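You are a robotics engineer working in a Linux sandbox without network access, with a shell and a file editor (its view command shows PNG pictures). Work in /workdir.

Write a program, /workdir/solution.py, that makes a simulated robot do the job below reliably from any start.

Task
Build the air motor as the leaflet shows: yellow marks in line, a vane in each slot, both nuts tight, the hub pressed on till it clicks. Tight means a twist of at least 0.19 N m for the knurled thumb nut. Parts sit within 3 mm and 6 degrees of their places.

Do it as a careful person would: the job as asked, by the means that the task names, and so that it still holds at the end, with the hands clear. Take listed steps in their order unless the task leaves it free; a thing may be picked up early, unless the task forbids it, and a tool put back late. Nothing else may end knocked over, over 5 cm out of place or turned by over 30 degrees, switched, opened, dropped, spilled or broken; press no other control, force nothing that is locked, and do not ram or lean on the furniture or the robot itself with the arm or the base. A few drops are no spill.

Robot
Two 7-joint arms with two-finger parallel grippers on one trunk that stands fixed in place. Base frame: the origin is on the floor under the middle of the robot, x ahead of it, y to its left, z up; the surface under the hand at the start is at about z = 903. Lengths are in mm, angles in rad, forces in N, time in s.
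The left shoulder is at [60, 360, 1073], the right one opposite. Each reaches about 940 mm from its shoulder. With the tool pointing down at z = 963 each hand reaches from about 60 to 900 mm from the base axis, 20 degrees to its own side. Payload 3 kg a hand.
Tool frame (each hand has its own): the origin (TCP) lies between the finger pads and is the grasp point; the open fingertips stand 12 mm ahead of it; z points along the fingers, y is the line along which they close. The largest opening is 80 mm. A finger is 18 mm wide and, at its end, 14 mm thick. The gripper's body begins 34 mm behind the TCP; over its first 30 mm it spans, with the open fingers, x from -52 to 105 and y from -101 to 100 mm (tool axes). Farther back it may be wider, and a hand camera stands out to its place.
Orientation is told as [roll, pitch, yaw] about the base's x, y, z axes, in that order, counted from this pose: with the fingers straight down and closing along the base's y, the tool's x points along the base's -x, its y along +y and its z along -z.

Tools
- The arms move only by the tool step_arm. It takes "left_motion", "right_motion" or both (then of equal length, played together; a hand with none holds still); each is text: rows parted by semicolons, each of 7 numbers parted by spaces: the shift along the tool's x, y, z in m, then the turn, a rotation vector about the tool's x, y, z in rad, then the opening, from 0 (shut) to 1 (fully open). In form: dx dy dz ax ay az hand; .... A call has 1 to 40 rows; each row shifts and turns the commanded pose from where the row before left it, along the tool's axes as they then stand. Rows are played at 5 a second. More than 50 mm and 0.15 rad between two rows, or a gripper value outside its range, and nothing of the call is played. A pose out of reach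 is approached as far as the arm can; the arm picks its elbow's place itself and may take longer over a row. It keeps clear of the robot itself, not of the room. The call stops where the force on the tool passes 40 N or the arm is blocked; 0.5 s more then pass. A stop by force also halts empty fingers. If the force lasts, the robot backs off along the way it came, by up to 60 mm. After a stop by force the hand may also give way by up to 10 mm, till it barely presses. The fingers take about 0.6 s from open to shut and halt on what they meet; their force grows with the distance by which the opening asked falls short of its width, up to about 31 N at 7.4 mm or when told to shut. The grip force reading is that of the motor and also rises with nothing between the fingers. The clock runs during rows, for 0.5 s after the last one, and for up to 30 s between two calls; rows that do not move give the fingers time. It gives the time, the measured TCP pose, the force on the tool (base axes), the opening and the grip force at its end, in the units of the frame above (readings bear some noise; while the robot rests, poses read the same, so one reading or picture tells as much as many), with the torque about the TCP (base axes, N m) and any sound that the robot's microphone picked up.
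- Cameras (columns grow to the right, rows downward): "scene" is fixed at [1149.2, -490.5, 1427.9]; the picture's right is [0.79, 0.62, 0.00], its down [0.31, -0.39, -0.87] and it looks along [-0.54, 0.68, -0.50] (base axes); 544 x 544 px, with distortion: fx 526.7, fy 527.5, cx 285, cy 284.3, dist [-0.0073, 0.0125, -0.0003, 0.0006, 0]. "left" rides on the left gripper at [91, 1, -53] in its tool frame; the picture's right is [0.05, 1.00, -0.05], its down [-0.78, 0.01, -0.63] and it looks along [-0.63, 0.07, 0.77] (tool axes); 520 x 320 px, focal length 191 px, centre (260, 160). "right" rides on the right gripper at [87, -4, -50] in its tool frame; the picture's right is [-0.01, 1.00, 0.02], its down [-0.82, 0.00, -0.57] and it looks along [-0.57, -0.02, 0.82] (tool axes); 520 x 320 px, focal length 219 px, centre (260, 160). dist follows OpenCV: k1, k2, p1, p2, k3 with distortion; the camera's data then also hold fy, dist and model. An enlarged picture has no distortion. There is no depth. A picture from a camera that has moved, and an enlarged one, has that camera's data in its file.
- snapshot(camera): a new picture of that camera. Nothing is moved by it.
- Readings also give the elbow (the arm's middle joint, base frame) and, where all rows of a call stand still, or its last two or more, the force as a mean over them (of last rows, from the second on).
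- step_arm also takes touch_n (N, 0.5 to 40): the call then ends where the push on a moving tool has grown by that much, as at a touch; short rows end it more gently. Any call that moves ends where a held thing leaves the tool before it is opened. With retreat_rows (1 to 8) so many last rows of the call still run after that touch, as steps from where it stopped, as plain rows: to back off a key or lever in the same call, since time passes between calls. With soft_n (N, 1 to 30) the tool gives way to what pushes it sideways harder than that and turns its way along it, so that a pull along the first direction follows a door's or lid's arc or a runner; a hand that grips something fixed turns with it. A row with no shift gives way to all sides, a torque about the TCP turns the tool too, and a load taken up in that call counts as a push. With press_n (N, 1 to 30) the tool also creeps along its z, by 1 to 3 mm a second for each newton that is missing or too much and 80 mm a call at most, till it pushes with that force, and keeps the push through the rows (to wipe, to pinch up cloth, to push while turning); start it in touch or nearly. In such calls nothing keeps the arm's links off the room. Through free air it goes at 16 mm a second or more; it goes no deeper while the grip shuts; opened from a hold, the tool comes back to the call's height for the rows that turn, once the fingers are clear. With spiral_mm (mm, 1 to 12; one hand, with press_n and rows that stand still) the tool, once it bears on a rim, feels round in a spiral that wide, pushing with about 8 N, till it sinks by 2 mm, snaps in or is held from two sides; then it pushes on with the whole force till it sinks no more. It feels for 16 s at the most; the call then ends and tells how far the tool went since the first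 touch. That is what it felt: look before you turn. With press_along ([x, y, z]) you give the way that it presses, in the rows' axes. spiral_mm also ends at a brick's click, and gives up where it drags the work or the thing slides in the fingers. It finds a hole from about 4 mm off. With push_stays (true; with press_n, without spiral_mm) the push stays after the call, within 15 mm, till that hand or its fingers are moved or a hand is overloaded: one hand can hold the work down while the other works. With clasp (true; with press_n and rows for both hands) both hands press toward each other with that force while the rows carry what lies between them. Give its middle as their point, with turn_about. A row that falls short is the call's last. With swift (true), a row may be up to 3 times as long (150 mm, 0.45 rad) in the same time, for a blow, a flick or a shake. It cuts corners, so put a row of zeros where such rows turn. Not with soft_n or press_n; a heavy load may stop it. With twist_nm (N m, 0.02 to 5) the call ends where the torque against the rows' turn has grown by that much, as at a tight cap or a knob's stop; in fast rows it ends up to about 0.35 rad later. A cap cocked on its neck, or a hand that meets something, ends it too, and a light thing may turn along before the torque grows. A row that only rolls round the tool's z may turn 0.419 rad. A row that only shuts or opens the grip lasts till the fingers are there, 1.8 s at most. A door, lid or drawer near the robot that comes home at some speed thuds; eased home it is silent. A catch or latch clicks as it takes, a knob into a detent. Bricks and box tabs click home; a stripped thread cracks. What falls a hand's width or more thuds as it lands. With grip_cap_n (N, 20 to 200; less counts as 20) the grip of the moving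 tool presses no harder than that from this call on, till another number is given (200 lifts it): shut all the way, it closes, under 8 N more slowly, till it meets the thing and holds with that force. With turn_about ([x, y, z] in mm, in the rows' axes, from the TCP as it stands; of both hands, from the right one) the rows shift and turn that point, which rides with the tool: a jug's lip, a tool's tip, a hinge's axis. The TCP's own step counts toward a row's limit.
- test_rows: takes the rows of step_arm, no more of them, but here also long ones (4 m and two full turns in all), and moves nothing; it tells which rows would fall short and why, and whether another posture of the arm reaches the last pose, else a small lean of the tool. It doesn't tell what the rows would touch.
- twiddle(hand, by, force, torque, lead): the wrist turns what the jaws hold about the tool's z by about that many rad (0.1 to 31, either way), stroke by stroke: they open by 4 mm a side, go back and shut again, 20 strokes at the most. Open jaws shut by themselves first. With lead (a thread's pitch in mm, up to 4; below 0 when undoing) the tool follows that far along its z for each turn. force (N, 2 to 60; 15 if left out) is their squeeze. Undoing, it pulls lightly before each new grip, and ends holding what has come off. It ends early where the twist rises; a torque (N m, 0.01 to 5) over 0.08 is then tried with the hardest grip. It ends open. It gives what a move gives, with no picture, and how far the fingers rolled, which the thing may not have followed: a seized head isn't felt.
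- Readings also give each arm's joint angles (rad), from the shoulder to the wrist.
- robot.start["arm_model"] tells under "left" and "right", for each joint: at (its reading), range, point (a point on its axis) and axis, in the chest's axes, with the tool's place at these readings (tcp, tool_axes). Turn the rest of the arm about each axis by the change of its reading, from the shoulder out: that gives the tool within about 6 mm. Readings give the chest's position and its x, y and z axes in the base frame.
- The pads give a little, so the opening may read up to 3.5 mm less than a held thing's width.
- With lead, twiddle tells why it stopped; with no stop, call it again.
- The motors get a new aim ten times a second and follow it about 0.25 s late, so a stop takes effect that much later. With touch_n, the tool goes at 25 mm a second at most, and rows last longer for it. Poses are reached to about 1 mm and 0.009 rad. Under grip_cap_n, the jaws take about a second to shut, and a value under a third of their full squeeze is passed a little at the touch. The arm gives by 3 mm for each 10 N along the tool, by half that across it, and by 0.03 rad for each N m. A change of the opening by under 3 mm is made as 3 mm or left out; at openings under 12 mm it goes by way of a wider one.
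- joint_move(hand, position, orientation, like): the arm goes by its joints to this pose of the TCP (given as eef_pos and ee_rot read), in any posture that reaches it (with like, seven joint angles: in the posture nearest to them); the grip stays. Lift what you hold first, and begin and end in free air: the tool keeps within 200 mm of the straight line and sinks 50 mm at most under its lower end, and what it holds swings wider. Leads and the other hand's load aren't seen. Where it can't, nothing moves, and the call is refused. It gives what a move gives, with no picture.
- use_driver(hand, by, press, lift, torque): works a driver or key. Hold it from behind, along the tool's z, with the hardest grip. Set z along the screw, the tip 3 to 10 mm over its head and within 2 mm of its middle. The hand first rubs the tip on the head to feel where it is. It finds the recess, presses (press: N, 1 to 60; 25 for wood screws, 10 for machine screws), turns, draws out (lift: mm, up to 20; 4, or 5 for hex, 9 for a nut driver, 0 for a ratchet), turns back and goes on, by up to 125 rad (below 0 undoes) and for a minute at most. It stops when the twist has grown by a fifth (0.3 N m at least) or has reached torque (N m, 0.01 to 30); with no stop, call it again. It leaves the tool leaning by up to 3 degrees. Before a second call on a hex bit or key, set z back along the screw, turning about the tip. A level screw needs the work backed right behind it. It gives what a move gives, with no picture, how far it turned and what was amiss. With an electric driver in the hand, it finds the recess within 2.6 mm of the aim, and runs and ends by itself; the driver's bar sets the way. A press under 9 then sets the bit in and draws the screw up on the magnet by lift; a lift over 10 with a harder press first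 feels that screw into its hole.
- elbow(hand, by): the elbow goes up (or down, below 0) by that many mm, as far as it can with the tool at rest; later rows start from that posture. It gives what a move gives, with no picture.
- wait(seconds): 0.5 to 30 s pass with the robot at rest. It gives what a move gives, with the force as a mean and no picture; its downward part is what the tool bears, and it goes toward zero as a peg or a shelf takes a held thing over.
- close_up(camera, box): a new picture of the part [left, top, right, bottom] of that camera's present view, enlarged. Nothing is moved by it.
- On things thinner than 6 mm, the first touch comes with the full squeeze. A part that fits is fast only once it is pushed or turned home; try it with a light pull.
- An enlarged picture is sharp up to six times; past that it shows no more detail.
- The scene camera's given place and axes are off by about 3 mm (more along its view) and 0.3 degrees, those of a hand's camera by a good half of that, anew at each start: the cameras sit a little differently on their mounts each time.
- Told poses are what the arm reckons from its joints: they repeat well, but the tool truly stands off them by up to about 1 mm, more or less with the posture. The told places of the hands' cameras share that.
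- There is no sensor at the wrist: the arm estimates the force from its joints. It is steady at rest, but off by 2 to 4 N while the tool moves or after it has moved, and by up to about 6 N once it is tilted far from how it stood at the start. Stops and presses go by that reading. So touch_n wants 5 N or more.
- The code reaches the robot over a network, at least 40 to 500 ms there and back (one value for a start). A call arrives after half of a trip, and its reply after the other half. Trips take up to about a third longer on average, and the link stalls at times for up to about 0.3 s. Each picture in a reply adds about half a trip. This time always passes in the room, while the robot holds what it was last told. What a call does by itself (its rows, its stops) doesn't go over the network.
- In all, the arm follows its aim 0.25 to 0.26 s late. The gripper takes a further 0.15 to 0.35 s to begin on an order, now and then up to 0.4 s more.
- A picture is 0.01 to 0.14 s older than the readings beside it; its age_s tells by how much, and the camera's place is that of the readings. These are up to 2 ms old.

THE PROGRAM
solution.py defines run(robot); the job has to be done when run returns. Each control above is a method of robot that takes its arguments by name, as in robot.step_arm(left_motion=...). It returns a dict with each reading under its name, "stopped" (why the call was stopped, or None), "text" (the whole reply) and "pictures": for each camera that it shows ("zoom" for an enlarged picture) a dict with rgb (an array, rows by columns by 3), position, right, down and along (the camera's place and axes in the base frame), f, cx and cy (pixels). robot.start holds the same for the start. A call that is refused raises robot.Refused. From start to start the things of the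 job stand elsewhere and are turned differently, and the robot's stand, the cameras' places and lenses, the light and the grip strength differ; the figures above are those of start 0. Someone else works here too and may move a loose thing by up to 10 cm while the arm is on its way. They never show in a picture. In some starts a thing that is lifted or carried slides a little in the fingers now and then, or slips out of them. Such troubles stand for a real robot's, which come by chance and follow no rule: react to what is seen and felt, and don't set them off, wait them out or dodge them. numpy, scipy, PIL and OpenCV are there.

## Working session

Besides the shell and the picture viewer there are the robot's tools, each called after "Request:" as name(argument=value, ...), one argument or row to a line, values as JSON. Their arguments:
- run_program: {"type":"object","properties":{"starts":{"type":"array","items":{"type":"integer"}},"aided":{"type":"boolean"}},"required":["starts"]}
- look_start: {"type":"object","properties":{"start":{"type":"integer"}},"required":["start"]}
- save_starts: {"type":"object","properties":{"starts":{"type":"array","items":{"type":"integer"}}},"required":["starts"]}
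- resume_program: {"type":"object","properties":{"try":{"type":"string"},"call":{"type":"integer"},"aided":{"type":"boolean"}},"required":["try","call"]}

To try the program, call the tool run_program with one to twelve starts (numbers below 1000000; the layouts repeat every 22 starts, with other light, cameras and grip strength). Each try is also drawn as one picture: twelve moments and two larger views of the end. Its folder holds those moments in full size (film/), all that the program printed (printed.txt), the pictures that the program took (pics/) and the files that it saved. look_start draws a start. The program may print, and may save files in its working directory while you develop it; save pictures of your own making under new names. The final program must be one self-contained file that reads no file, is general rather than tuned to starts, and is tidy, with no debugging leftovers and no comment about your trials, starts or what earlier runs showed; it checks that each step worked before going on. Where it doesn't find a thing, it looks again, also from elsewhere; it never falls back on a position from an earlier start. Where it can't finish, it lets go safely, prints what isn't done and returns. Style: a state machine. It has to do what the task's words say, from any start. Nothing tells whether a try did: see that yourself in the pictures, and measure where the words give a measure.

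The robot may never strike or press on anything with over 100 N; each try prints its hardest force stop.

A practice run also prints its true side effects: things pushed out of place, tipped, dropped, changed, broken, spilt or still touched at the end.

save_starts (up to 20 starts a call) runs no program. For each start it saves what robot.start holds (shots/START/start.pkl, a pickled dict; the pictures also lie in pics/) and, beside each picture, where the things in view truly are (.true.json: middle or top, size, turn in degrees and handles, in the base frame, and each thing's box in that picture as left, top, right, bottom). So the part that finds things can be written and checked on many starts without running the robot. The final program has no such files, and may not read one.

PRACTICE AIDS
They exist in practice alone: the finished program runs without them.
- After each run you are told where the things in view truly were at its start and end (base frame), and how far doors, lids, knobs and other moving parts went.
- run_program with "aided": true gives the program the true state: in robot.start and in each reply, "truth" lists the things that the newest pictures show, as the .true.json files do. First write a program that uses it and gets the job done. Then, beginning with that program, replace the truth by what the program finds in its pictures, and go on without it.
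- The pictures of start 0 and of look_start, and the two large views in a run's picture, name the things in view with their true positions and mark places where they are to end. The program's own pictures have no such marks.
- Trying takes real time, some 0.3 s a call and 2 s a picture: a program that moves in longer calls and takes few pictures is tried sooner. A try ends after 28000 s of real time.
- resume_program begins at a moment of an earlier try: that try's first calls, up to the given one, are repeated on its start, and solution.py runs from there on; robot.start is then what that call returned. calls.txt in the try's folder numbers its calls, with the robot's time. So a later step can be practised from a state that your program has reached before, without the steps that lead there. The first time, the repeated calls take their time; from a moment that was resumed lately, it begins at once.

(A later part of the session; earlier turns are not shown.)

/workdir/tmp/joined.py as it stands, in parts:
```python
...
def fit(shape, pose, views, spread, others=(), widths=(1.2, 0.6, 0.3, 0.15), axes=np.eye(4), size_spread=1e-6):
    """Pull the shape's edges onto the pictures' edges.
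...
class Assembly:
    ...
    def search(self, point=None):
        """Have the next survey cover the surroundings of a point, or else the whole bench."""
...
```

Request:
run_program(
  starts=[2222,2223,2225,2227,2228,2230,2234,2237,2239,2240,2243],
  aided=true,
)

```text
start 2222: the program ran to its end; ended at 1240 s after 425 calls; force stops 0; side effects: none; picture: runs/028_start2222/film.png
truly, at the start (base frame, mm): ball bearing middle [606.0, 150.0, 924.0], turned -91.0 degrees; ball bearing middle [607.0, 215.0, 924.0], turned -91.0 degrees; slotted rotor middle [853.0, 79.0, 922.0], turned 138.0 degrees; red motor cylinder middle [705.0, 268.0, 933.0], turned 13.0 degrees; rotor vane middle [597.0, 108.0, 932.0], turned 106.0 degrees; rotor vane middle [597.0, 68.0, 932.0], turned 82.0 degrees; rotor vane middle [618.0, 29.0, 932.0], turned 104.0 degrees; rotor vane middle [612.0, -17.0, 932.0], turned 84.0 degrees; motor end plate middle [737.0, -138.0, 926.0], turned -37.0 degrees; knurled thumb nut middle [572.0, 77.0, 922.0], turned 76.0 degrees; knurled thumb nut middle [553.0, -21.0, 911.0], turned -24.0 degrees; orange drive hub middle [747.0, 180.0, 924.0], turned 39.0 degrees; air motor base middle [706.0, 28.0, 960.0], turned -91.0 degrees; motor kit board middle [678.0, 28.0, 914.0], turned -91.0 degrees; motor leaflet middle [672.0, 584.0, 1036.0], turned -96.0 degrees; vice jaw middle [537.0, -410.0, 972.0], slid to 0.0 (shut 0.0, open 80.0)
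truly, at the end (base frame, mm): ball bearing middle [607.0, 215.0, 924.0], turned -91.0 degrees; slotted rotor middle [707.0, 28.0, 974.0], turned -1.0 degrees; red motor cylinder middle [707.0, 28.0, 963.0], turned -91.0 degrees; rotor vane middle [575.0, 102.0, 916.0], turned 124.0 degrees; rotor vane middle [707.0, 43.0, 962.0], turned 86.0 degrees; motor end plate middle [737.0, -139.0, 926.0], turned -37.0 degrees; knurled thumb nut middle [580.0, 86.0, 924.0], turned -6.0 degrees; knurled thumb nut middle [553.0, -21.0, 911.0], turned -24.0 degrees; orange drive hub middle [749.0, 181.0, 924.0], turned 11.0 degrees; vice jaw middle [537.0, -410.0, 972.0], slid to 0.0 (shut 0.0, open 80.0); vice screw bar middle [462.0, -409.0, 949.0], turned to 0.0 degrees (shut 0.0, open 200.0); motor leaflet middle [672.0, 584.0, 1036.0], turned -96.0 degrees
truly, parts that move: vice jaw slides from 0 (shut) to 80 (open) mm: 0 at the start, 0 to 0 on the way, 0 at the end; vice screw bar turns from 0 (shut) to 200 (open) degrees: 0 at the start, 0 to 0 on the way, 0 at the end
todo 6 calls 425 cpu 282 MB 278

start 2223: the program ran to its end; ended at 2204 s after 948 calls; force stops 1, the hardest at 42 N; side effects: none; picture: runs/028_start2223/film.png
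truly, at the start (base frame, mm): ball bearing middle [630.0, -93.0, 915.0], turned -101.0 degrees; ball bearing middle [643.0, -28.0, 915.0], turned -101.0 degrees; slotted rotor middle [804.0, -77.0, 942.0], turned 20.0 degrees; red motor cylinder middle [793.0, -8.0, 924.0], turned 24.0 degrees; rotor vane middle [594.0, -153.0, 923.0], turned 79.0 degrees; rotor vane middle [595.0, -181.0, 923.0], turned 72.0 degrees; rotor vane middle [602.0, -236.0, 923.0], turned 79.0 degrees; rotor vane middle [571.0, -293.0, 923.0], turned 92.0 degrees; motor end plate middle [697.0, -422.0, 918.0], turned -101.0 degrees; knurled thumb nut middle [588.0, -444.0, 912.0], turned -173.0 degrees; knurled thumb nut middle [544.0, -408.0, 912.0], turned -28.0 degrees; orange drive hub middle [743.0, -119.0, 915.0], turned -143.0 degrees; vice jaw middle [465.0, -635.0, 962.0], slid to 0.0 (shut 0.0, open 80.0); vice screw bar middle [391.0, -621.0, 939.0], turned to 0.0 degrees (shut 0.0, open 200.0); motor kit board middle [681.0, -229.0, 904.0], turned -101.0 degrees; air motor base middle [709.0, -235.0, 952.0], turned -101.0 degrees
truly, at the end (base frame, mm): ball bearing middle [710.0, -234.0, 982.0], turned -124.0 degrees; slotted rotor middle [710.0, -234.0, 966.0], turned -100.0 degrees; red motor cylinder middle [710.0, -234.0, 954.0], turned -101.0 degrees; motor end plate middle [710.0, -234.0, 979.0], turned -101.0 degrees; knurled thumb nut middle [716.0, -196.0, 993.0], turned -79.0 degrees; knurled thumb nut middle [703.0, -271.0, 993.0], turned 63.0 degrees; orange drive hub middle [746.0, -121.0, 915.0], turned -55.0 degrees; vice jaw middle [465.0, -635.0, 962.0], slid to 0.0 (shut 0.0, open 80.0); vice screw bar middle [391.0, -621.0, 939.0], turned to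 0.0 degrees (shut 0.0, open 200.0)
truly, parts that move: vice jaw slides from 0 (shut) to 80 (open) mm: 0 at the start, 0 to 0 on the way, 0 at the end; vice screw bar turns from 0 (shut) to 200 (open) degrees: 0 at the start, 0 to 0 on the way, 0 at the end
todo 2 calls 948 cpu 373 MB 298

start 2225: the program ran to its end; ended at 486 s after 155 calls; force stops 0; side effects: none; picture: runs/028_start2225/film.png
truly, at the start (base frame, mm): ball bearing middle [662.0, 247.0, 919.0], turned -78.0 degrees; ball bearing middle [648.0, 312.0, 919.0], turned -78.0 degrees; slotted rotor middle [702.0, 354.0, 946.0], turned -46.0 degrees; red motor cylinder middle [811.0, 350.0, 928.0], turned -166.0 degrees; rotor vane middle [664.0, 208.0, 927.0], turned 119.0 degrees; rotor vane middle [675.0, 169.0, 927.0], turned 102.0 degrees; rotor vane middle [705.0, 106.0, 927.0], turned 95.0 degrees; rotor vane middle [683.0, 67.0, 927.0], turned 86.0 degrees; motor end plate middle [852.0, -40.0, 922.0], turned 101.0 degrees; knurled thumb nut middle [666.0, 118.0, 916.0], turned -50.0 degrees; knurled thumb nut middle [749.0, -102.0, 916.0], turned 71.0 degrees; orange drive hub middle [895.0, 15.0, 919.0], turned -22.0 degrees; vice jaw middle [716.0, -316.0, 966.0], slid to 0.0 (shut 0.0, open 80.0); motor leaflet middle [644.0, 621.0, 1030.0], turned -79.0 degrees; vice screw bar middle [642.0, -331.0, 943.0], turned to 0.0 degrees (shut 0.0, open 200.0); motor kit board middle [760.0, 142.0, 908.0], turned -78.0 degrees
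truly, at the end (base frame, mm): ball bearing middle [788.0, 148.0, 935.0], turned -66.0 degrees; ball bearing middle [648.0, 312.0, 919.0], turned -78.0 degrees; slotted rotor middle [788.0, 148.0, 969.0], turned -109.0 degrees; red motor cylinder middle [811.0, 350.0, 928.0], turned -166.0 degrees; rotor vane middle [664.0, 208.0, 927.0], turned 119.0 degrees; rotor vane middle [675.0, 169.0, 927.0], turned 102.0 degrees; rotor vane middle [705.0, 106.0, 927.0], turned 95.0 degrees; rotor vane middle [683.0, 67.0, 927.0], turned 86.0 degrees; motor end plate middle [852.0, -40.0, 922.0], turned 101.0 degrees; knurled thumb nut middle [666.0, 118.0, 916.0], turned -50.0 degrees; knurled thumb nut middle [749.0, -102.0, 916.0], turned 71.0 degrees; orange drive hub middle [897.0, 16.0, 919.0], turned 34.0 degrees; motor leaflet middle [644.0, 621.0, 1030.0], turned -79.0 degrees; vice screw bar middle [642.0, -331.0, 943.0], turned to 0.0 degrees (shut 0.0, open 200.0)
truly, parts that move: vice jaw slides from 0 (shut) to 80 (open) mm: 0 at the start, 0 to 0 on the way, 0 at the end; vice screw bar turns from 0 (shut) to 200 (open) degrees: 0 at the start, 0 to 0 on the way, 0 at the end
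todo 10 calls 155 cpu 232 MB 262

start 2227: the program ran to its end; ended at 668 s after 268 calls; force stops 0; side effects: none; picture: runs/028_start2227/film.png
truly, at the start (base frame, mm): ball bearing middle [675.0, -146.0, 920.0], turned -101.0 degrees; ball bearing middle [688.0, -81.0, 920.0], turned -101.0 degrees; slotted rotor middle [594.0, -405.0, 947.0], turned -32.0 degrees; red motor cylinder middle [901.0, -58.0, 925.0], turned -81.0 degrees; rotor vane middle [647.0, -201.0, 928.0], turned 91.0 degrees; rotor vane middle [636.0, -241.0, 928.0], turned 83.0 degrees; rotor vane middle [634.0, -314.0, 928.0], turned 73.0 degrees; rotor vane middle [651.0, -329.0, 928.0], turned 88.0 degrees; motor end plate middle [750.0, -481.0, 920.0], turned 19.0 degrees; knurled thumb nut middle [595.0, -485.0, 917.0], turned -149.0 degrees; knurled thumb nut middle [710.0, -563.0, 908.0], turned -153.0 degrees; orange drive hub middle [576.0, -308.0, 909.0], turned 176.0 degrees; vice screw bar middle [435.0, -674.0, 944.0], turned to 0.0 degrees (shut 0.0, open 200.0); vice jaw middle [509.0, -688.0, 967.0], slid to 0.0 (shut 0.0, open 80.0); motor leaflet middle [792.0, 251.0, 1031.0], turned -101.0 degrees; motor kit board middle [726.0, -282.0, 909.0], turned -101.0 degrees
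truly, at the end (base frame, mm): ball bearing middle [754.0, -288.0, 936.0], turned -93.0 degrees; ball bearing middle [688.0, -81.0, 920.0], turned -101.0 degrees; slotted rotor middle [754.0, -288.0, 971.0], turned 158.0 degrees; red motor cylinder middle [612.0, -444.0, 936.0], turned -30.0 degrees; rotor vane middle [647.0, -201.0, 928.0], turned 91.0 degrees; rotor vane middle [636.0, -241.0, 928.0], turned 83.0 degrees; rotor vane middle [634.0, -314.0, 928.0], turned 73.0 degrees; rotor vane middle [651.0, -329.0, 928.0], turned 88.0 degrees; motor end plate middle [751.0, -481.0, 920.0], turned 19.0 degrees; knurled thumb nut middle [595.0, -485.0, 917.0], turned -149.0 degrees; knurled thumb nut middle [710.0, -563.0, 908.0], turned -153.0 degrees; orange drive hub middle [576.0, -308.0, 909.0], turned 176.0 degrees; vice screw bar middle [435.0, -674.0, 944.0], turned to 0.0 degrees (shut 0.0, open 200.0); vice jaw middle [509.0, -688.0, 967.0], slid to 0.0 (shut 0.0, open 80.0)
truly, parts that move: vice screw bar turns from 0 (shut) to 200 (open) degrees: 0 at the start, 0 to 0 on the way, 0 at the end; vice jaw slides from 0 (shut) to 80 (open) mm: 0 at the start, 0 to 0 on the way, 0 at the end
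todo 10 calls 268 cpu 256 MB 260

start 2228: the program ran to its end; ended at 355 s after 152 calls; force stops 0; side effects: none; picture: runs/028_start2228/film.png
truly, at the start (base frame, mm): ball bearing middle [652.0, -82.0, 916.0], turned -101.0 degrees; ball bearing middle [665.0, -16.0, 916.0], turned -101.0 degrees; slotted rotor middle [787.0, -75.0, 944.0], turned 147.0 degrees; red motor cylinder middle [744.0, 10.0, 925.0], turned 155.0 degrees; rotor vane middle [628.0, -124.0, 924.0], turned 94.0 degrees; rotor vane middle [615.0, -182.0, 924.0], turned 66.0 degrees; rotor vane middle [627.0, -249.0, 924.0], turned 77.0 degrees; rotor vane middle [601.0, -275.0, 924.0], turned 86.0 degrees; motor end plate middle [720.0, -414.0, 919.0], turned -101.0 degrees; knurled thumb nut middle [800.0, -442.0, 905.0], turned 71.0 degrees; knurled thumb nut middle [819.0, -174.0, 913.0], turned 99.0 degrees; orange drive hub middle [618.0, -307.0, 916.0], turned 0.0 degrees; vice jaw middle [488.0, -626.0, 963.0], slid to 0.0 (shut 0.0, open 80.0); vice screw bar middle [414.0, -612.0, 940.0], turned to 0.0 degrees (shut 0.0, open 200.0); motor kit board middle [704.0, -220.0, 905.0], turned -101.0 degrees; air motor base middle [732.0, -225.0, 953.0], turned -101.0 degrees
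truly, at the end (base frame, mm): ball bearing middle [733.0, -225.0, 932.0], turned 162.0 degrees; ball bearing middle [731.0, -224.0, 940.0], turned 177.0 degrees; slotted rotor middle [787.0, -74.0, 944.0], turned 147.0 degrees; red motor cylinder middle [744.0, 10.0, 925.0], turned 155.0 degrees; rotor vane middle [628.0, -124.0, 924.0], turned 94.0 degrees; rotor vane middle [616.0, -181.0, 924.0], turned 66.0 degrees; rotor vane middle [627.0, -249.0, 924.0], turned 77.0 degrees; rotor vane middle [601.0, -275.0, 924.0], turned 86.0 degrees; motor end plate middle [720.0, -414.0, 919.0], turned -101.0 degrees; knurled thumb nut middle [800.0, -442.0, 905.0], turned 71.0 degrees; knurled thumb nut middle [819.0, -174.0, 913.0], turned 99.0 degrees; orange drive hub middle [619.0, -309.0, 916.0], turned -90.0 degrees; vice jaw middle [488.0, -626.0, 963.0], slid to 0.0 (shut 0.0, open 80.0); vice screw bar middle [414.0, -612.0, 940.0], turned to 0.0 degrees (shut 0.0, open 200.0)
truly, parts that move: vice jaw slides from 0 (shut) to 80 (open) mm: 0 at the start, 0 to 0 on the way, 0 at the end; vice screw bar turns from 0 (shut) to 200 (open) degrees: 0 at the start, 0 to 0 on the way, 0 at the end
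todo 12 calls 152 cpu 192 MB 258

start 2230: the program ran to its end; ended at 1156 s after 480 calls; force stops 0; side effects: none; picture: runs/028_start2230/film.png
truly, at the start (base frame, mm): ball bearing middle [612.0, -26.0, 919.0], turned -105.0 degrees; ball bearing middle [629.0, 41.0, 919.0], turned -2.0 degrees; slotted rotor middle [661.0, 99.0, 947.0], turned 171.0 degrees; red motor cylinder middle [801.0, -18.0, 928.0], turned -133.0 degrees; rotor vane middle [575.0, -73.0, 927.0], turned 92.0 degrees; rotor vane middle [566.0, -147.0, 927.0], turned 66.0 degrees; rotor vane middle [573.0, -172.0, 927.0], turned 76.0 degrees; rotor vane middle [550.0, -206.0, 927.0], turned 70.0 degrees; motor end plate middle [659.0, -372.0, 922.0], turned -105.0 degrees; knurled thumb nut middle [462.0, -355.0, 907.0], turned -98.0 degrees; knurled thumb nut middle [772.0, -154.0, 916.0], turned 49.0 degrees; orange drive hub middle [537.0, -251.0, 919.0], turned -63.0 degrees; motor leaflet middle [775.0, 327.0, 1028.0], turned -101.0 degrees; vice jaw middle [413.0, -562.0, 965.0], slid to 0.0 (shut 0.0, open 80.0); vice screw bar middle [341.0, -543.0, 942.0], turned to 0.0 degrees (shut 0.0, open 200.0); air motor base middle [684.0, -178.0, 957.0], turned -105.0 degrees
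truly, at the end (base frame, mm): ball bearing middle [686.0, -179.0, 988.0], turned -122.0 degrees; ball bearing middle [686.0, -179.0, 935.0], turned 11.0 degrees; slotted rotor middle [685.0, -179.0, 971.0], turned -102.0 degrees; red motor cylinder middle [686.0, -179.0, 959.0], turned -105.0 degrees; rotor vane middle [682.0, -194.0, 959.0], turned -100.0 degrees; rotor vane middle [672.0, -176.0, 959.0], turned 170.0 degrees; rotor vane middle [701.0, -182.0, 959.0], turned -12.0 degrees; rotor vane middle [689.0, -164.0, 959.0], turned 80.0 degrees; motor end plate middle [686.0, -179.0, 985.0], turned -105.0 degrees; knurled thumb nut middle [675.0, -217.0, 1000.0], turned 53.0 degrees; knurled thumb nut middle [695.0, -140.0, 1000.0], turned 36.0 degrees; orange drive hub middle [685.0, -179.0, 1011.0], turned 175.0 degrees; vice jaw middle [413.0, -562.0, 965.0], slid to 0.0 (shut 0.0, open 80.0); vice screw bar middle [341.0, -543.0, 942.0], turned to 0.0 degrees (shut 0.0, open 200.0)
truly, parts that move: vice jaw slides from 0 (shut) to 80 (open) mm: 0 at the start, 0 to 0 on the way, 0 at the end; vice screw bar turns from 0 (shut) to 200 (open) degrees: 0 at the start, 0 to 0 on the way, 0 at the end
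todo 0 calls 480 cpu 224 MB 320

start 2234: the program ran to its end; ended at 1662 s after 686 calls; force stops 0; side effects: none; picture: runs/028_start2234/film.png
truly, at the start (base frame, mm): ball bearing middle [643.0, -13.0, 922.0], turned -153.0 degrees; ball bearing middle [647.0, 55.0, 922.0], turned -93.0 degrees; slotted rotor middle [703.0, 128.0, 950.0], turned 75.0 degrees; red motor cylinder middle [784.0, 4.0, 931.0], turned 63.0 degrees; rotor vane middle [628.0, -86.0, 930.0], turned 93.0 degrees; rotor vane middle [652.0, -99.0, 930.0], turned 89.0 degrees; rotor vane middle [616.0, -143.0, 930.0], turned 72.0 degrees; rotor vane middle [619.0, -212.0, 930.0], turned 105.0 degrees; motor end plate middle [745.0, -346.0, 925.0], turned -105.0 degrees; knurled thumb nut middle [686.0, 29.0, 919.0], turned -127.0 degrees; knurled thumb nut middle [570.0, -408.0, 909.0], turned 48.0 degrees; orange drive hub middle [825.0, -184.0, 922.0], turned -61.0 degrees; vice jaw middle [555.0, -576.0, 968.0], slid to 0.0 (shut 0.0, open 80.0); vice screw bar middle [480.0, -572.0, 945.0], turned to 0.0 degrees (shut 0.0, open 200.0); air motor base middle [744.0, -146.0, 959.0], turned -93.0 degrees; motor kit board middle [714.0, -144.0, 910.0], turned -93.0 degrees
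truly, at the end (base frame, mm): ball bearing middle [745.0, -146.0, 990.0], turned -165.0 degrees; slotted rotor middle [745.0, -146.0, 974.0], turned -179.0 degrees; red motor cylinder middle [745.0, -146.0, 962.0], turned -93.0 degrees; motor end plate middle [745.0, -146.0, 988.0], turned -93.0 degrees; knurled thumb nut middle [747.0, -107.0, 1002.0], turned 30.0 degrees; knurled thumb nut middle [742.0, -185.0, 1002.0], turned -177.0 degrees; orange drive hub middle [745.0, -146.0, 1013.0], turned -103.0 degrees; vice screw bar middle [480.0, -572.0, 945.0], turned to 0.0 degrees (shut 0.0, open 200.0); vice jaw middle [555.0, -576.0, 968.0], slid to 0.0 (shut 0.0, open 80.0); motor leaflet middle [729.0, 408.0, 1032.0], turned -95.0 degrees
truly, parts that move: vice jaw slides from 0 (shut) to 80 (open) mm: 0 at the start, 0 to 0 on the way, 0 at the end; vice screw bar turns from 0 (shut) to 200 (open) degrees: 0 at the start, 0 to 0 on the way, 0 at the end
todo 0 calls 686 cpu 319 MB 417

start 2237: the program ran to its end; ended at 1564 s after 558 calls; force stops 2, the hardest at 40 N; side effects: none; picture: runs/028_start2237/film.png
truly, at the start (base frame, mm): ball bearing middle [713.0, -93.0, 912.0], turned -100.0 degrees; ball bearing middle [725.0, -27.0, 912.0], turned -100.0 degrees; slotted rotor middle [782.0, -50.0, 939.0], turned -116.0 degrees; red motor cylinder middle [875.0, -91.0, 921.0], turned 3.0 degrees; rotor vane middle [677.0, -150.0, 920.0], turned 89.0 degrees; rotor vane middle [714.0, -178.0, 920.0], turned 64.0 degrees; rotor vane middle [672.0, -242.0, 920.0], turned 90.0 degrees; rotor vane middle [669.0, -293.0, 920.0], turned 84.0 degrees; motor end plate middle [785.0, -419.0, 916.0], turned -100.0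 degrees; knurled thumb nut middle [712.0, -324.0, 909.0], turned -167.0 degrees; knurled thumb nut middle [686.0, -448.0, 909.0], turned 83.0 degrees; orange drive hub middle [678.0, -496.0, 901.0], turned 172.0 degrees; vice screw bar middle [481.0, -623.0, 936.0], turned to 0.0 degrees (shut 0.0, open 200.0); vice jaw middle [555.0, -637.0, 959.0], slid to 0.0 (shut 0.0, open 80.0)
truly, at the end (base frame, mm): ball bearing middle [795.0, -232.0, 928.0], turned 163.0 degrees; ball bearing middle [796.0, -232.0, 979.0], turned -141.0 degrees; slotted rotor middle [796.0, -232.0, 962.0], turned 169.0 degrees; red motor cylinder middle [795.0, -232.0, 951.0], turned -100.0 degrees; rotor vane middle [793.0, -246.0, 951.0], turned -103.0 degrees; rotor vane middle [798.0, -217.0, 951.0], turned 77.0 degrees; rotor vane middle [782.0, -229.0, 951.0], turned 168.0 degrees; rotor vane middle [811.0, -235.0, 951.0], turned -11.0 degrees; motor end plate middle [796.0, -232.0, 976.0], turned -101.0 degrees; knurled thumb nut middle [802.0, -195.0, 990.0], turned 120.0 degrees; knurled thumb nut middle [788.0, -269.0, 990.0], turned 22.0 degrees; orange drive hub middle [796.0, -232.0, 1001.0], turned -101.0 degrees; vice screw bar middle [481.0, -623.0, 936.0], turned to 0.0 degrees (shut 0.0, open 200.0); vice jaw middle [555.0, -637.0, 959.0], slid to 0.0 (shut 0.0, open 80.0)
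truly, parts that move: vice screw bar turns from 0 (shut) to 200 (open) degrees: 0 at the start, 0 to 0 on the way, 0 at the end; vice jaw slides from 0 (shut) to 80 (open) mm: 0 at the start, 0 to 0 on the way, 0 at the end
todo 0 calls 558 cpu 217 MB 416

start 2239: the program ran to its end; ended at 1869 s after 802 calls; force stops 0; side effects: none; picture: runs/028_start2239/film.png
truly, at the start (base frame, mm): ball bearing middle [655.0, -26.0, 930.0], turned -93.0 degrees; ball bearing middle [659.0, 42.0, 930.0], turned -93.0 degrees; slotted rotor middle [715.0, 99.0, 958.0], turned -71.0 degrees; red motor cylinder middle [812.0, 23.0, 939.0], turned 84.0 degrees; rotor vane middle [631.0, -70.0, 938.0], turned 88.0 degrees; rotor vane middle [649.0, -131.0, 938.0], turned 87.0 degrees; rotor vane middle [637.0, -196.0, 938.0], turned 100.0 degrees; rotor vane middle [654.0, -217.0, 938.0], turned 85.0 degrees; motor end plate middle [769.0, -350.0, 933.0], turned -93.0 degrees; knurled thumb nut middle [615.0, -148.0, 927.0], turned -38.0 degrees; knurled thumb nut middle [847.0, -324.0, 917.0], turned -131.0 degrees; orange drive hub middle [619.0, -359.0, 930.0], turned 104.0 degrees; vice screw bar middle [492.0, -585.0, 953.0], turned to 0.0 degrees (shut 0.0, open 200.0); vice jaw middle [567.0, -589.0, 976.0], slid to 0.0 (shut 0.0, open 80.0); motor leaflet middle [742.0, 380.0, 1040.0], turned -89.0 degrees; motor kit board middle [726.0, -157.0, 919.0], turned -93.0 degrees
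truly, at the end (base frame, mm): ball bearing middle [757.0, -158.0, 998.0], turned -116.0 degrees; slotted rotor middle [757.0, -159.0, 982.0], turned 85.0 degrees; red motor cylinder middle [756.0, -159.0, 970.0], turned -93.0 degrees; motor end plate middle [757.0, -158.0, 996.0], turned -93.0 degrees; knurled thumb nut middle [754.0, -198.0, 1010.0], turned -143.0 degrees; knurled thumb nut middle [631.0, -249.0, 927.0], turned 169.0 degrees; orange drive hub middle [622.0, -358.0, 930.0], turned 21.0 degrees; vice screw bar middle [492.0, -585.0, 953.0], turned to 0.0 degrees (shut 0.0, open 200.0); vice jaw middle [567.0, -589.0, 976.0], slid to 0.0 (shut 0.0, open 80.0)
truly, parts that move: vice screw bar turns from 0 (shut) to 200 (open) degrees: 0 at the start, 0 to 0 on the way, 0 at the end; vice jaw slides from 0 (shut) to 80 (open) mm: 0 at the start, 0 to 0 on the way, 0 at the end
todo 2 calls 802 cpu 536 MB 366

start 2240: the program ran to its end; ended at 349 s after 151 calls; force stops 0; side effects: none; picture: runs/028_start2240/film.png
truly, at the start (base frame, mm): ball bearing middle [627.0, -61.0, 922.0], turned -94.0 degrees; ball bearing middle [631.0, 8.0, 922.0], turned -94.0 degrees; slotted rotor middle [644.0, 70.0, 950.0], turned -94.0 degrees; red motor cylinder middle [806.0, -13.0, 931.0], turned -56.0 degrees; rotor vane middle [618.0, -100.0, 931.0], turned 74.0 degrees; rotor vane middle [606.0, -190.0, 931.0], turned 85.0 degrees; rotor vane middle [623.0, -230.0, 931.0], turned 91.0 degrees; rotor vane middle [619.0, -279.0, 931.0], turned 97.0 degrees; motor end plate middle [750.0, -373.0, 924.0], turned -89.0 degrees; knurled thumb nut middle [818.0, -348.0, 910.0], turned -43.0 degrees; knurled thumb nut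 middle [579.0, -231.0, 919.0], turned 90.0 degrees; orange drive hub middle [587.0, -123.0, 922.0], turned 62.0 degrees; vice jaw middle [535.0, -625.0, 969.0], slid to 0.0 (shut 0.0, open 80.0); air motor base middle [727.0, -197.0, 960.0], turned -94.0 degrees; motor kit board middle [697.0, -195.0, 911.0], turned -94.0 degrees; vice screw bar middle [460.0, -620.0, 946.0], turned to 0.0 degrees (shut 0.0, open 200.0)
truly, at the end (base frame, mm): ball bearing middle [728.0, -197.0, 939.0], turned -89.0 degrees; ball bearing middle [727.0, -195.0, 947.0], turned -146.0 degrees; slotted rotor middle [644.0, 70.0, 950.0], turned -94.0 degrees; red motor cylinder middle [806.0, -13.0, 931.0], turned -56.0 degrees; rotor vane middle [618.0, -100.0, 931.0], turned 74.0 degrees; rotor vane middle [606.0, -190.0, 931.0], turned 85.0 degrees; rotor vane middle [623.0, -230.0, 931.0], turned 91.0 degrees; rotor vane middle [619.0, -279.0, 931.0], turned 97.0 degrees; motor end plate middle [751.0, -373.0, 924.0], turned -90.0 degrees; knurled thumb nut middle [818.0, -348.0, 910.0], turned -43.0 degrees; knurled thumb nut middle [579.0, -231.0, 919.0], turned 90.0 degrees; orange drive hub middle [589.0, -122.0, 922.0], turned 24.0 degrees; vice screw bar middle [460.0, -620.0, 946.0], turned to 0.0 degrees (shut 0.0, open 200.0); vice jaw middle [535.0, -625.0, 969.0], slid to 0.0 (shut 0.0, open 80.0); motor leaflet middle [721.0, 364.0, 1032.0], turned -93.0 degrees
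truly, parts that move: vice jaw slides from 0 (shut) to 80 (open) mm: 0 at the start, 0 to 0 on the way, 0 at the end; vice screw bar turns from 0 (shut) to 200 (open) degrees: 0 at the start, 0 to 0 on the way, 0 at the end
todo 12 calls 151 cpu 177 MB 260

start 2243: the program ran to its end; ended at 1385 s after 546 calls; force stops 1, the hardest at 41 N; side effects: none; picture: runs/028_start2243/film.png
truly, at the start (base frame, mm): ball bearing middle [589.0, 204.0, 913.0], turned -85.0 degrees; ball bearing middle [583.0, 272.0, 913.0], turned -85.0 degrees; slotted rotor middle [792.0, 65.0, 941.0], turned -94.0 degrees; red motor cylinder middle [736.0, 293.0, 922.0], turned -144.0 degrees; rotor vane middle [598.0, 173.0, 921.0], turned 100.0 degrees; rotor vane middle [572.0, 110.0, 921.0], turned 114.0 degrees; rotor vane middle [590.0, 70.0, 921.0], turned 104.0 degrees; rotor vane middle [612.0, 39.0, 921.0], turned 105.0 degrees; motor end plate middle [742.0, -75.0, 915.0], turned -126.0 degrees; knurled thumb nut middle [815.0, -4.0, 899.0], turned -92.0 degrees; knurled thumb nut middle [603.0, -39.0, 910.0], turned 62.0 degrees; orange drive hub middle [775.0, -192.0, 901.0], turned -68.0 degrees; vice jaw middle [582.0, -364.0, 960.0], slid to 0.0 (shut 0.0, open 80.0); motor leaflet middle [612.0, 610.0, 1024.0], turned -84.0 degrees; vice screw bar middle [507.0, -371.0, 937.0], turned to 0.0 degrees (shut 0.0, open 200.0); air motor base middle [706.0, 88.0, 951.0], turned -85.0 degrees
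truly, at the end (base frame, mm): ball bearing middle [708.0, 88.0, 981.0], turned -91.0 degrees; slotted rotor middle [708.0, 88.0, 965.0], turned -175.0 degrees; red motor cylinder middle [708.0, 88.0, 953.0], turned -85.0 degrees; rotor vane middle [723.0, 90.0, 952.0], turned -174.0 degrees; motor end plate middle [708.0, 88.0, 979.0], turned -85.0 degrees; knurled thumb nut middle [711.0, 50.0, 993.0], turned -38.0 degrees; knurled thumb nut middle [704.0, 127.0, 993.0], turned 126.0 degrees; orange drive hub middle [708.0, 88.0, 1004.0], turned -146.0 degrees; vice screw bar middle [507.0, -371.0, 937.0], turned to 0.0 degrees (shut 0.0, open 200.0); vice jaw middle [582.0, -364.0, 960.0], slid to 0.0 (shut 0.0, open 80.0); motor leaflet middle [612.0, 610.0, 1024.0], turned -84.0 degrees
truly, parts that move: vice jaw slides from 0 (shut) to 80 (open) mm: 0 at the start, 0 to 0 on the way, 0 at the end; vice screw bar turns from 0 (shut) to 200 (open) degrees: 0 at the start, 0 to 0 on the way, 0 at the end
todo 0 calls 546 cpu 284 MB 458
```

```bash
cd /workdir; cat > dev/brief.py <<'EOF'
import sys,re,glob
for r in sys.argv[1:]:
    r=sorted(glob.glob(f'/workdir/runs/*{r}'))[-1]; print('###',r.split('/')[-1]); step=None; o=[]
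    for l in open(r+'/log.txt'):
        m=re.match(r'== (\w+) \((.*)\) call (\d+)',l)
        if m:
            if m[2]!=step: step=m[2]; o.append(f'\n{step}@{m[3]}:')
            if m[1] in('survey','set_down','turn_rotor','tighten','press','withdraw'): o.append(m[1].upper()[:6]+m[3])
            n=m[3]
        elif m:=re.match(r'  fit(\d+) INSPECT \w+ (\S+)',l): o.append(f'i{m[2][1:]}')
        elif l.startswith('Setback'): o.append(f'[{n} '+l.split(': ',1)[1].strip().replace('the ','')[:34]+']')
        elif m:=re.match(r'CHECK .* sup (\S+) paint (\S+) \[(.*)\]',l): o.append(f'C({m[1][1:]},{m[2]},{float(m[3].split()[2]):.1f})')
        elif 'heard' in l: o.append('!'+re.search(r'heard: (\w+)',l)[1])
        elif 'Error' in l: o.append(l.strip())
    print(' '.join(o).strip())
EOF
python3 dev/brief.py 2228 2240 2225 2227 2222 2223 2239; cat tmp/pt.txt | cut -c1-260
```

```text
### 028_start2228
lower bearing@0: SURVEY15 i.98 [69 right arm was stopped in row 17 (r] SURVEY72 i.96 PRESS111 C(.83,1.00,7.4) PRESS121 C(.84,1.00,7.3) PRESS131 C(.84,1.00,7.5) PRESS141 C(.88,1.00,7.4) WITHDR151
### 028_start2240
lower bearing@0: SURVEY15 i.98 [70 right arm was stopped in row 13 (r] SURVEY73 i.96 PRESS110 C(.81,1.00,7.9) PRESS120 C(.84,1.00,7.9) PRESS130 C(.82,1.00,7.8) PRESS140 C(.83,1.00,8.0) WITHDR150
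### 028_start2225
lower bearing@0: SURVEY15 i.98 PRESS78 C(.83,1.00,-0.1) 
rotor@88: i.81 C(.68,1.00,0.3) 
cylinder@109: i.80 [113 no hand can take part] i.78 [118 no hand can take part] i.79 [123 no hand can take part] i.83 [128 no hand can take part] i.80 [133 no hand can take part] i.78 [138 no hand can take part] i.81 [143 no hand can take part] i.79 [148 no hand can take part] i.80 [153 no hand can take part] WITHDR153
### 028_start2227
lower bearing@0: SURVEY15 i.96 PRESS77 C(.92,1.00,-0.4) 
rotor@87: i.34 SURVEY91 i.77 C(.84,1.00,-0.0) 
cylinder@131: i.68 SET_DO143 i.80 SET_DO158 i.79 SET_DO173 i.85 SET_DO188 i.83 SET_DO203 i.83 SET_DO218 i.80 SET_DO233 i.85 SET_DO248 i.85 WITHDR263
### 028_start2222
lower bearing@0: SURVEY15 i.89 PRESS75 C(.84,1.00,-0.2) 
rotor@85: i.72 SET_DO98 i.67 C(.70,1.00,0.8) 
cylinder@122: i.84 C(.80,0.59,0.5) 
vane 1@143: i.02 SURVEY147 i.91 C(.44,0.96,-0.4) 
vane 2@187: i.76 TURN_R191 C(.61,0.96,-0.2) 
vane 3@214: i.18 i.80 TURN_R222 [238 part did not go in] SET_DO248 i.92 [255 part sits badly between fingers] [262 part sits badly between fingers] [265 part sits badly between fingers] [268 part sits badly between fingers] [271 part sits badly between fingers] [273 left arm was stopped in row 26 (le] SURVEY277 i.91 SET_DO307 i.92 C(.48,0.92,-0.4) 
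vane 4@331: i.85 TURN_R335 [341 fingers missed part] i.85 [351 fingers met something on their way] i.77 [360 fingers missed part] i.85 [370 fingers met something on their way] i.82 [379 fingers met something on their way] i.77 [389 fingers met something on their way] i.82 [398 fingers met something on their way] i.93 [410 fingers met something on their way] i.82 [419 fingers met something on their way] WITHDR423
### 028_start2223
lower bearing@0: SURVEY15 i.98 PRESS78 C(.85,1.00,-0.3) 
rotor@88: i.81 C(.78,1.00,-0.1) 
cylinder@109: i.86 SET_DO121 i.95 C(.88,0.60,-0.3) 
vane 1@145: i.94 C(.45,0.80,-0.4) 
vane 2@166: i.96 TURN_R170 C(.49,0.88,-0.5) 
vane 3@193: i.94 TURN_R197 C(.48,0.68,1.2) PRESS220 [220 no hand can be brought over part] C(.47,0.58,1.1) 
vane 4@225: i.79 TURN_R229 C(.50,0.86,0.2) 
end plate@252: i.94 C(.86,0.99,-0.7) 
upper bearing@273: i.98 PRESS291 C(.87,1.00,-0.4) 
nut 1@302: i.76 TIGHTE320 C(.61,0.97,-0.2) 
nut 2@388: i.81 [398 right arm was stopped in row 6 (ri] SURVEY401 i.71 TIGHTE438 C(.61,0.99,2.8) TIGHTE507 C(.51,0.97,0.4) TIGHTE576 C(.36,0.96,0.1) C(.37,0.95,0.2) [611 part is not in its place] SURVEY618 i.77 [640 right arm was stopped in row 6 (ri] SURVEY647 i.27 i.42 i.44 i.03 i.42 i.00 i.24 i.20 SURVEY697 i.26 i.73 [749 right arm was stopped in row 6 (ri] SURVEY756 i.35 i.24 i.22 i.04 i.47 i.21 i.31 i.77 [806 right arm was stopped in row 5 (ri] SURVEY813 i.38 SURVEY835 i.80 [883 right arm was stopped in row 6 (ri] SURVEY890 i.20 i.28 i.31 i.17 i.34 i.18 i.37 i.61 [940 right arm was stopped in row 6 (ri] WITHDR947
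### 028_start2239
lower bearing@0: SURVEY15 i.98 [69 right arm was stopped in row 6 (ri] SURVEY72 i.31 i.96 PRESS113 C(.80,1.00,-0.0) 
rotor@122: i.85 [126 part is not where it was] i.16 SURVEY133 i.78 SET_DO164 i.80 C(.77,1.00,0.2) 
cylinder@190: i.91 C(.85,0.57,0.9) 
vane 1@211: i.93 C(.52,0.82,-0.1) 
vane 2@232: i.93 TURN_R236 C(.41,0.82,0.1) 
vane 3@259: i.88 TURN_R263 C(.47,0.86,-0.5) 
vane 4@286: i.84 TURN_R290 C(.48,0.80,-0.6) 
end plate@313: i.96 C(.89,1.00,-1.4) 
upper bearing@334: i.98 PRESS352 C(.94,1.00,-0.2) 
nut 1@363: i.81 [367 fingers met something on their way] i.94 [376 right arm was stopped in row 5 (ri] SURVEY383 i.81 [411 right arm was stopped in row 5 (ri] SURVEY414 i.70 [436 no hand can take part] i.82 [441 fingers met something on their way] i.77 SET_DO458 i.71 SET_DO473 i.70 SET_DO488 i.70 SET_DO503 i.70 SET_DO518 i.44 SURVEY525 i.83 TIGHTE587 C(.71,0.95,0.0) TIGHTE656 C(.66,0.96,-0.1) 
nut 2@721: i.84 [725 fingers met something on their way] i.83 [734 fingers met something on their way] i.82 [743 fingers met something on their way] i.85 [752 fingers met something on their way] i.84 [761 fingers met something on their way] i.84 [770 fingers met something on their way] i.83 [779 fingers met something on their way] i.82 [788 fingers met something on their way] i.83 [797 fingers met something on their way] WITHDR801
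0 rot:l6.3/13(w40s0)>l0.1/1 cyl:l4.3/24 van:r2.8/22 van:l2.1/11 hub:l3.4/19>l0.1/0 29s
1 cyl:r3.0/8(w32s0)>r0.5/0 hub:r6.8/18>r0.1/0 28s
2 rot:r11.4/19(w40s15)>r0.1/1 cyl:l4.7/25 van:r2.7/22 hub:r4.4/36>r0.1/0 22s
5 cyl:r6.9/34(w33s0)>r0.5/0 van:r3.2/23 van:r2.2/16 nut:r3.3/31 hub:r3.0/14>r0.8/18 27s
6 van:r1.9/12 nut:r5.0/18>r0.1/0 hub:r15.0/22(w22s45)>r0.1/0 25s
7 cyl:r4.5/22(w32s0)>r0.5/0 nut:r9.6/14(w23s15)>r0.1/0 hub:r3.0/36>r0.1/0 46s
8 nut:l3.0/40>r0.1/0 hub:r3.4/46>r0.1/0 97s
9 cyl:l3.6/15(w32s0)>l0.5/0 van:l2.0/16 van:l2.1/17 hub:l3.6/22>l0.1/0 112s
10 hub:r3.8/15>r0.1/0 91s
11 cyl:l3.5/8(w32s0)>l0.5/0 van:l2.3/14 nut:l2.9/32>l0.1/0 hub:r4.6/45>l0.1/0 188s
12 cyl:l1.1/8>r0.7/8 van:r2.2/16 nut:r3.7/38 hub:r6.0/14>r0.7/18 172s
14 cyl:l4.3/24 van:l1.6/15 nut:l3.6/45>l0.1/0 nut:l2.8/38 hub:r2.8/31>l0.1/0 81s
17 cyl:r7.3/25(w56s15) nut:r2.5/9>r0.1/0 hub:r3.1/37>r0.1/0 71s
18 cyl:r2.7/8 hub:r3.6/25>r0.1/0 31s
20 van:l2.4/16 van:l2.1/17 pla:r1.2/15>BAD [nut lean2 stroke3.0] hub:r3.1/38>r0.5/7 40s
21 van:l2.0/16 nut:r2.5/15 hub:NONE 23s

0 rot:l5.2/18 cyl:l4.3/19 van:l2.4/16 hub:l3.5/19>r0.1/0 32s
1 cyl:r3.0/8(w29s0)>r0.3/0 hub:r5.3/11>r0.1/0 23s
2 rot:r10.8/17(w37s15)>r0.1/1 cyl:l5.2/25 van:r2.3/16 hub:r4.5/36>r0.1/0 24s
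3 [press bea 2] cyl:l4.5/30(w29s0)>l0.6/0 van:l2.1/12 pla:r5.6/24(w52s15)>l0.2/0 hub:l11.3/31(w20s30)>l0.1/0 56s
4 cyl:l2.5/11>BAD van:r2.6/17 van:r3.2/16 van:r3.2/16 van:r2.7/15 [press bea 4] [nut lean2 stroke3.0] nut:r3.3/21>r0.2/0 hub:r4.1/23>l0.8/7 [press hub 8] 52s
5 cyl:r6.9/34(w30s0)>r0.3/0 van:r3.2/23 van:r1.9/12 nut:r3.3/33 hub:r5.0/12>r0.1/0 35s
6 van:r1.7/15 nut:r4.7/31>r0.1/0 hub:r4.3/45>r0.1/0 28s
7 [press bea 8] cyl:r4.5/22(w29s0)>r0.3/0 nut:r9.4/10(w21s15)>r0.1/0 hub:r3.2/36>r0.1/0 40s
8 nut:l3.2/40>r0.1/0 hub:r3.6/46>r0.1/0 26s
9 cyl:l3.9/16(w29s0)>l0.3/0 van:l2.0/15 van:l2.3/11 hub:l3.9/22>l0.1/0 25s
10 hub:r3.8/15>r0.1/0 36s
11 cyl:l3.5/8(w29s0)>l0.3/0 van:l2.1/12 pla:r0.3/0>BAD nut:r2.9/25>r0.1/0 hub:r4.7/43>l0.1/0 34s
12 [press bea 2] cyl:r1.2/8>r0.3/0 van:r1.9/12 nut:r3.1/39 hub:r3.2/15>r0.7/18 53s
13 [press bea 8] cyl:l3.5/15(w29s0)>r0.1/0>l2.0/22 van:l3.3/16 van:l3.4/16 van:l5.2/22 van:l3.3/15 pla:r1.1/8>l1.6/22 [press bea 8] [nut lean2 stroke3.0] [nut lean12 stroke1.3] hub:l5.0/12>l0.5/7 [press hub 8] 33s
14 cyl:l4.1/30 van:l1.8/22 nut:r3.9/37>l0.1/0 nut:l1.8/38 hub:l2.9/24>l0.1/0 22s
15 [press bea 8] cyl:r2.1/22 van:r2.2/16 hub:r4.0/37>r0.1/0 14s
16 [press bea 2] rot:NONE hub:NONE 17s
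17 [press bea 8] cyl:r7.6/24(w52s15) nut:r2.0/5>r0.1/0 hub:r3.3/37>r0.1/0 15s
18 cyl:r2.3/8 hub:r3.4/25>r0.1/0 21s
19 van:l2.7/11 hub:l12.8/10(w20s45)>l3.3/37>l0.1/0 54s
20 [press bea 8] van:l2.1/12 van:l2.6/14 hub:r3.3/37>l0.4/7 23s
21 van:l1.9/12 hub:r13.7/12(w20s30)>l0.1/0 19s
13:bearing
  bearing [677.  143.  915.4] axis [0. 0. 1.] x [ 0.16 -0.99  0.  ] dist [654, 796]
   l lack 0.0 wr/palm/fing/clut[77.  13.2 10.7 32.7] w28 d10.0 at[-2.  0.  6.] skew30 roll0 z[-0.13  0.02 -0.99] x[-0.97  0.19  0.13]
   l lack 0.0 wr/palm/fing/clut[77.  13.2 10.7 32.7] w28 d10.0 at[-2.  0.  6.] skew0 roll0 z[-0.13  0.02 -0.99] x[-0.97  0.19  0.13]
   l lack 0.0 wr/palm/fing/clut[76.4 12.6 10.1 32.1] w28 d10.0 at[0. 0. 6.] skew0 roll0 z[-0.13  0.02 -0.99] x[-0.97  0.19  0.13]
   l lack 0.0 wr/palm/fing/clut[76.4 12.6 10.1 32.1] w28 d10.0 at[0. 0. 6.] skew30 roll0 z[-0.13  0.02 -0.99] x[-0.97  0.19  0.13]
   left dir [ 0.94 -0.33] leans [ 0  5 10 15 20 25 30 35 40 45]
   right dir [0.77 0.63] leans [ 0  5 10 15 20 25 30 35 40 45 50 55 60]
  seat [799.45  36.57 933.2 ] [807, 839]
   l place lack 2.1 [41.2 -2.   3.6 28.6] pick 0.1 d10.0 at[-2.  0.  6.] z[ 0.06 -0.11 -0.99] x[-0.48  0.87 -0.13]
   r place lack 2.6 [25.8 -2.3 -0.2 24.8] pick 2.2 d10.0 at[2. 0. 6.] z[ 0.78  0.12 -0.61] x[0.6  0.09 0.79]
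   l place lack 2.6 [25.8 -2.3 -0.2 24.8] pick 2.2 d10.0 at[2. 0. 6.] z[ 0.78  0.12 -0.61] x[0.6  0.09 0.79]
4:cylinder
  cylinder [806.   173.   922.84] axis [0. 0. 1.] x [-0.96  0.29  0.  ] dist [769, 917]
   l lack 0.0 wr/palm/fing/clut[118.6  52.9  28.2  53.2] w56 d8.0 at[ 0.  0. 36.] skew15 roll4 z[ 0.    0.07 -1.  ] x[-1.    0.03 -0.  ]
   l lack 0.0 wr/palm/fing/clut[115.6  49.9  25.2  50.2] w56 d5.0 at[ 0.  0. 36.] skew15 roll4 z[ 0.    0.07 -1.  ] x[-1.    0.03 -0.  ]
   l lack 0.0 wr/palm/fing/clut[109.9  44.2  19.6  44.6] w56 d4.0 at[ 0.  0. 31.] skew15 roll4 z[ 0.    0.07 -1.  ] x[-1.    0.03 -0.  ]
   l lack 0.0 wr/palm/fing/clut[102.9  37.2  12.5  37.5] w56 d8.0 at[ 0.  0. 20.] skew15 roll4 z[ 0.    0.07 -1.  ] x[-1.    0.03 -0.  ]
   left dir [ 0.97 -0.24] leans [ 0  5 10 15 20 25 30 35 40 45 50 55]
   right dir [0.81 0.58] leans [40 45 50 55 60 65 70 75]
  seat [774.48  -9.29 934.66] [804, 796]
   r place lack 0.1 [84.4  8.4 55.4 64.4] pick inf d8.0 at[ 0.  0. 36.] z[ 0.    0.38 -0.92] x[-0.01 -0.92 -0.38]
   r place lack 0.1 [81.6 10.9 52.6 61.6] pick inf d5.0 at[ 0.  0. 36.] z[ 0.    0.38 -0.92] x[-0.01 -0.92 -0.38]
   r place lack 0.1 [76.   5.3 47.  56. ] pick inf d4.0 at[ 0.  0. 31.] z[ 0.    0.38 -0.92] x[-0.01 -0.92 -0.38]
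   r place lack 0.1 [84.4  8.4 55.4 64.4] pick inf d8.0 at[ 0.  0. 36.] z[ 0.    0.38 -0.92] x[-0.01 -0.92 -0.38]
   r place lack 0.1 [81.6 10.9 52.6 61.6] pick inf d5.0 at[ 0.  0. 36.] z[ 0.    0.38 -0.92] x[-0.01 -0.92 -0.38]
4:plate
  plate [ 804.  -179.   915.7] axis [ 0.01 -0.11  0.99] x [0.36 0.93 0.1 ] dist [919, 766]
   r lack 0.1 wr/palm/fing/clut[96.5 42.1  3.7 28.7] w56 d8.5 at[-12.   0.   8.] skew15 roll8 z[ 0.13  0.02 -0.99] x[-0.59 -0.8  -0.1 ]
   r lack 0.1 wr/palm/fing/clut[90.9 39.6  1.3 25.9] w56 d6.0 at[-12.   0.   8.] skew15 roll8 z[ 0.13  0.02 -0.99] x[-0.59 -0.8  -0.1 ]
   r lack 0.1 wr/palm/fing/clut[96.9 43.3  4.9 28.9] w56 d8.5 at[0. 0. 8.] skew15 roll8 z[ 0.13  0.02 -0.99] x[-0.59 -0.8  -0.1 ]
   r lack 0.1 wr/palm/fing/clut[94.4 40.8  2.4 26.4] w56 d6.0 at[0. 0. 8.] skew15 roll8 z[ 0.13  0.02 -0.99] x[-0.59 -0.8  -0.1 ]
   left dir [ 0.81 -0.59] leans [45 50 55 60 65 70 75]
   right dir [0.97 0.24] leans [ 0  5 10 15 20 25 30 35 40 45 50 55]
  seat [774.48  -9.29 974.36] [804, 796]
   r place lack 0.1 [91.1 18.5 62.1 31.4] pick 0.5 d8.5 at[-12.   0.   8.] z[ 0.    0.26 -0.97] x[-0.01 -0.97 -0.26]
   r place lack 0.1 [88.7 16.  59.6 28.9] pick 0.7 d6.0 at[-12.   0.   8.] z[ 0.    0.26 -0.97] x[-0.01 -0.97 -0.26]
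   r place lack 0.1 [71.9 12.6 55.6 24.9] pick 0.7 d6.0 at[0. 0. 8.] z[ 0.    0.26 -0.97] x[-0.01 -0.97 -0.26]
   l place lack 0.1 [55.7  8.1 59.6 28.9] pick inf d8.5 at[12.  0.  8.] z[-0.01 -0.79 -0.61] x[-0.01 -0.61  0.79]
   l place lack 0.1 [54.2  6.6 58.1 27.4] pick inf d6.0 at[12.  0.  8.] z[-0.01 -0.79 -0.61] x[-0.01 -0.61  0.79]
16:hub
  hub [ 913.   -161.    918.78] axis [-0.75  0.66 -0.05] x [-0.6  -0.7  -0.39] dist [1000, 876]
   r lack 2.2 wr/palm/fing/clut[ 9.  13.5 -1.8 23.2] w22 d8.5 at[ 0.  0. 20.] skew30 roll0 z[ 0.34  0.1  -0.94] x[ 0.92 -0.24  0.3 ]
   left dir [ 0.85 -0.52] leans []
   right dir [0.97 0.23] leans [25 30 35 40 45 50 55 60 65 70]
  seat [ 781.31 -157.85 1009.46] [888, 749]
   r place lack 0.0 [113.1  43.1   3.7  28.7] pick inf d8.5 at[ 0.  0. 20.] z[ 0.25  0.07 -0.97] x[-0.93 -0.28 -0.26]
   r place lack 0.0 [107.8  41.1   1.7  26.7] pick inf d6.5 at[ 0.  0. 20.] z[ 0.25  0.07 -0.97] x[-0.93 -0.28 -0.26]
   r place lack 0.0 [111.8  46.1   4.4  29.4] pick inf d8.5 at[ 0.  0. 20.] z[ 0.13  0.04 -0.99] x[-0.95 -0.28 -0.13]
   r place lack 0.0 [113.1  43.1   3.7  28.7] pick inf d8.5 at[ 0.  0. 20.] z[ 0.25  0.07 -0.97] x[-0.93 -0.28 -0.26]
   r place lack 0.0 [107.8  41.1   1.7  26.7] pick inf d6.5 at[ 0.  0. 20.] z[ 0.25  0.07 -0.97] x[-0.93 -0.28 -0.26]
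19:hub
  hub [820.    91.   925.21] axis [-0.13 -0.99  0.  ] x [-0. -0. -1.] dist [806, 884]
   l lack 15.3 wr/palm/fing/clut[53.8 -7.3 -7.6 17.4] w22 d8.5 at[0. 0. 8.] skew45 roll0 z[-0.11 -0.48 -0.87] x[ 0.81  0.46 -0.36]
   l lack 18.8 wr/palm/fing/clut[52.1 -9.  -9.4  7.4] w22 d6.5 at[0. 0. 8.] skew45 roll0 z[-0.11 -0.48 -0.87] x[ 0.81  0.46 -0.36]
   l lack 20.5 wr/palm/fing/clut[ 45.8 -11.2  -9.    7.3] w22 d8.5 at[ 0.  0. 15.] skew45 roll8 z[-0.1  -0.5  -0.86] x[ 0.85  0.41 -0.33]
   l lack 21.3 wr/palm/fing/clut[ 12.8 -17.6  -3.4  21.6] w22 d8.5 at[0. 0. 8.] skew45 roll16 z[-0.06 -0.33 -0.94] x[ 0.85  0.49 -0.22]
   left dir [ 0.94 -0.33] leans [ 5 10 15 20 25 30 35 40 45 50 55 60]
   right dir [0.86 0.51] leans [30 35 40 45 50 55 60 65 70]
  seat [ 734.1   122.87 1003.41] [715, 829]
   l place lack 0.0 [109.   46.1  20.1  43.6] pick inf d8.5 at[ 0.  0. 20.] z[ 0.11 -0.06 -0.99] x[-0.87  0.48 -0.13]
   l place lack 0.0 [107.1  44.2  18.2  43.2] pick inf d6.5 at[ 0.  0. 20.] z[ 0.11 -0.06 -0.99] x[-0.87  0.48 -0.13]
   l place lack 0.0 [115.3  46.5  21.   46. ] pick inf d8.5 at[ 0.  0. 20.] z[ 0. -0. -1.] x[-0.87  0.49 -0.  ]
   l place lack 0.0 [109.   46.1  20.1  43.6] pick inf d8.5 at[ 0.  0. 20.] z[ 0.11 -0.06 -0.99] x[-0.87  0.48 -0.13]
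   l place lack 0.0 [107.1  44.2  18.2  43.2] pick inf d6.5 at[ 0.  0. 20.] z[ 0.11 -0.06 -0.99] x[-0.87  0.48 -0.13]
```

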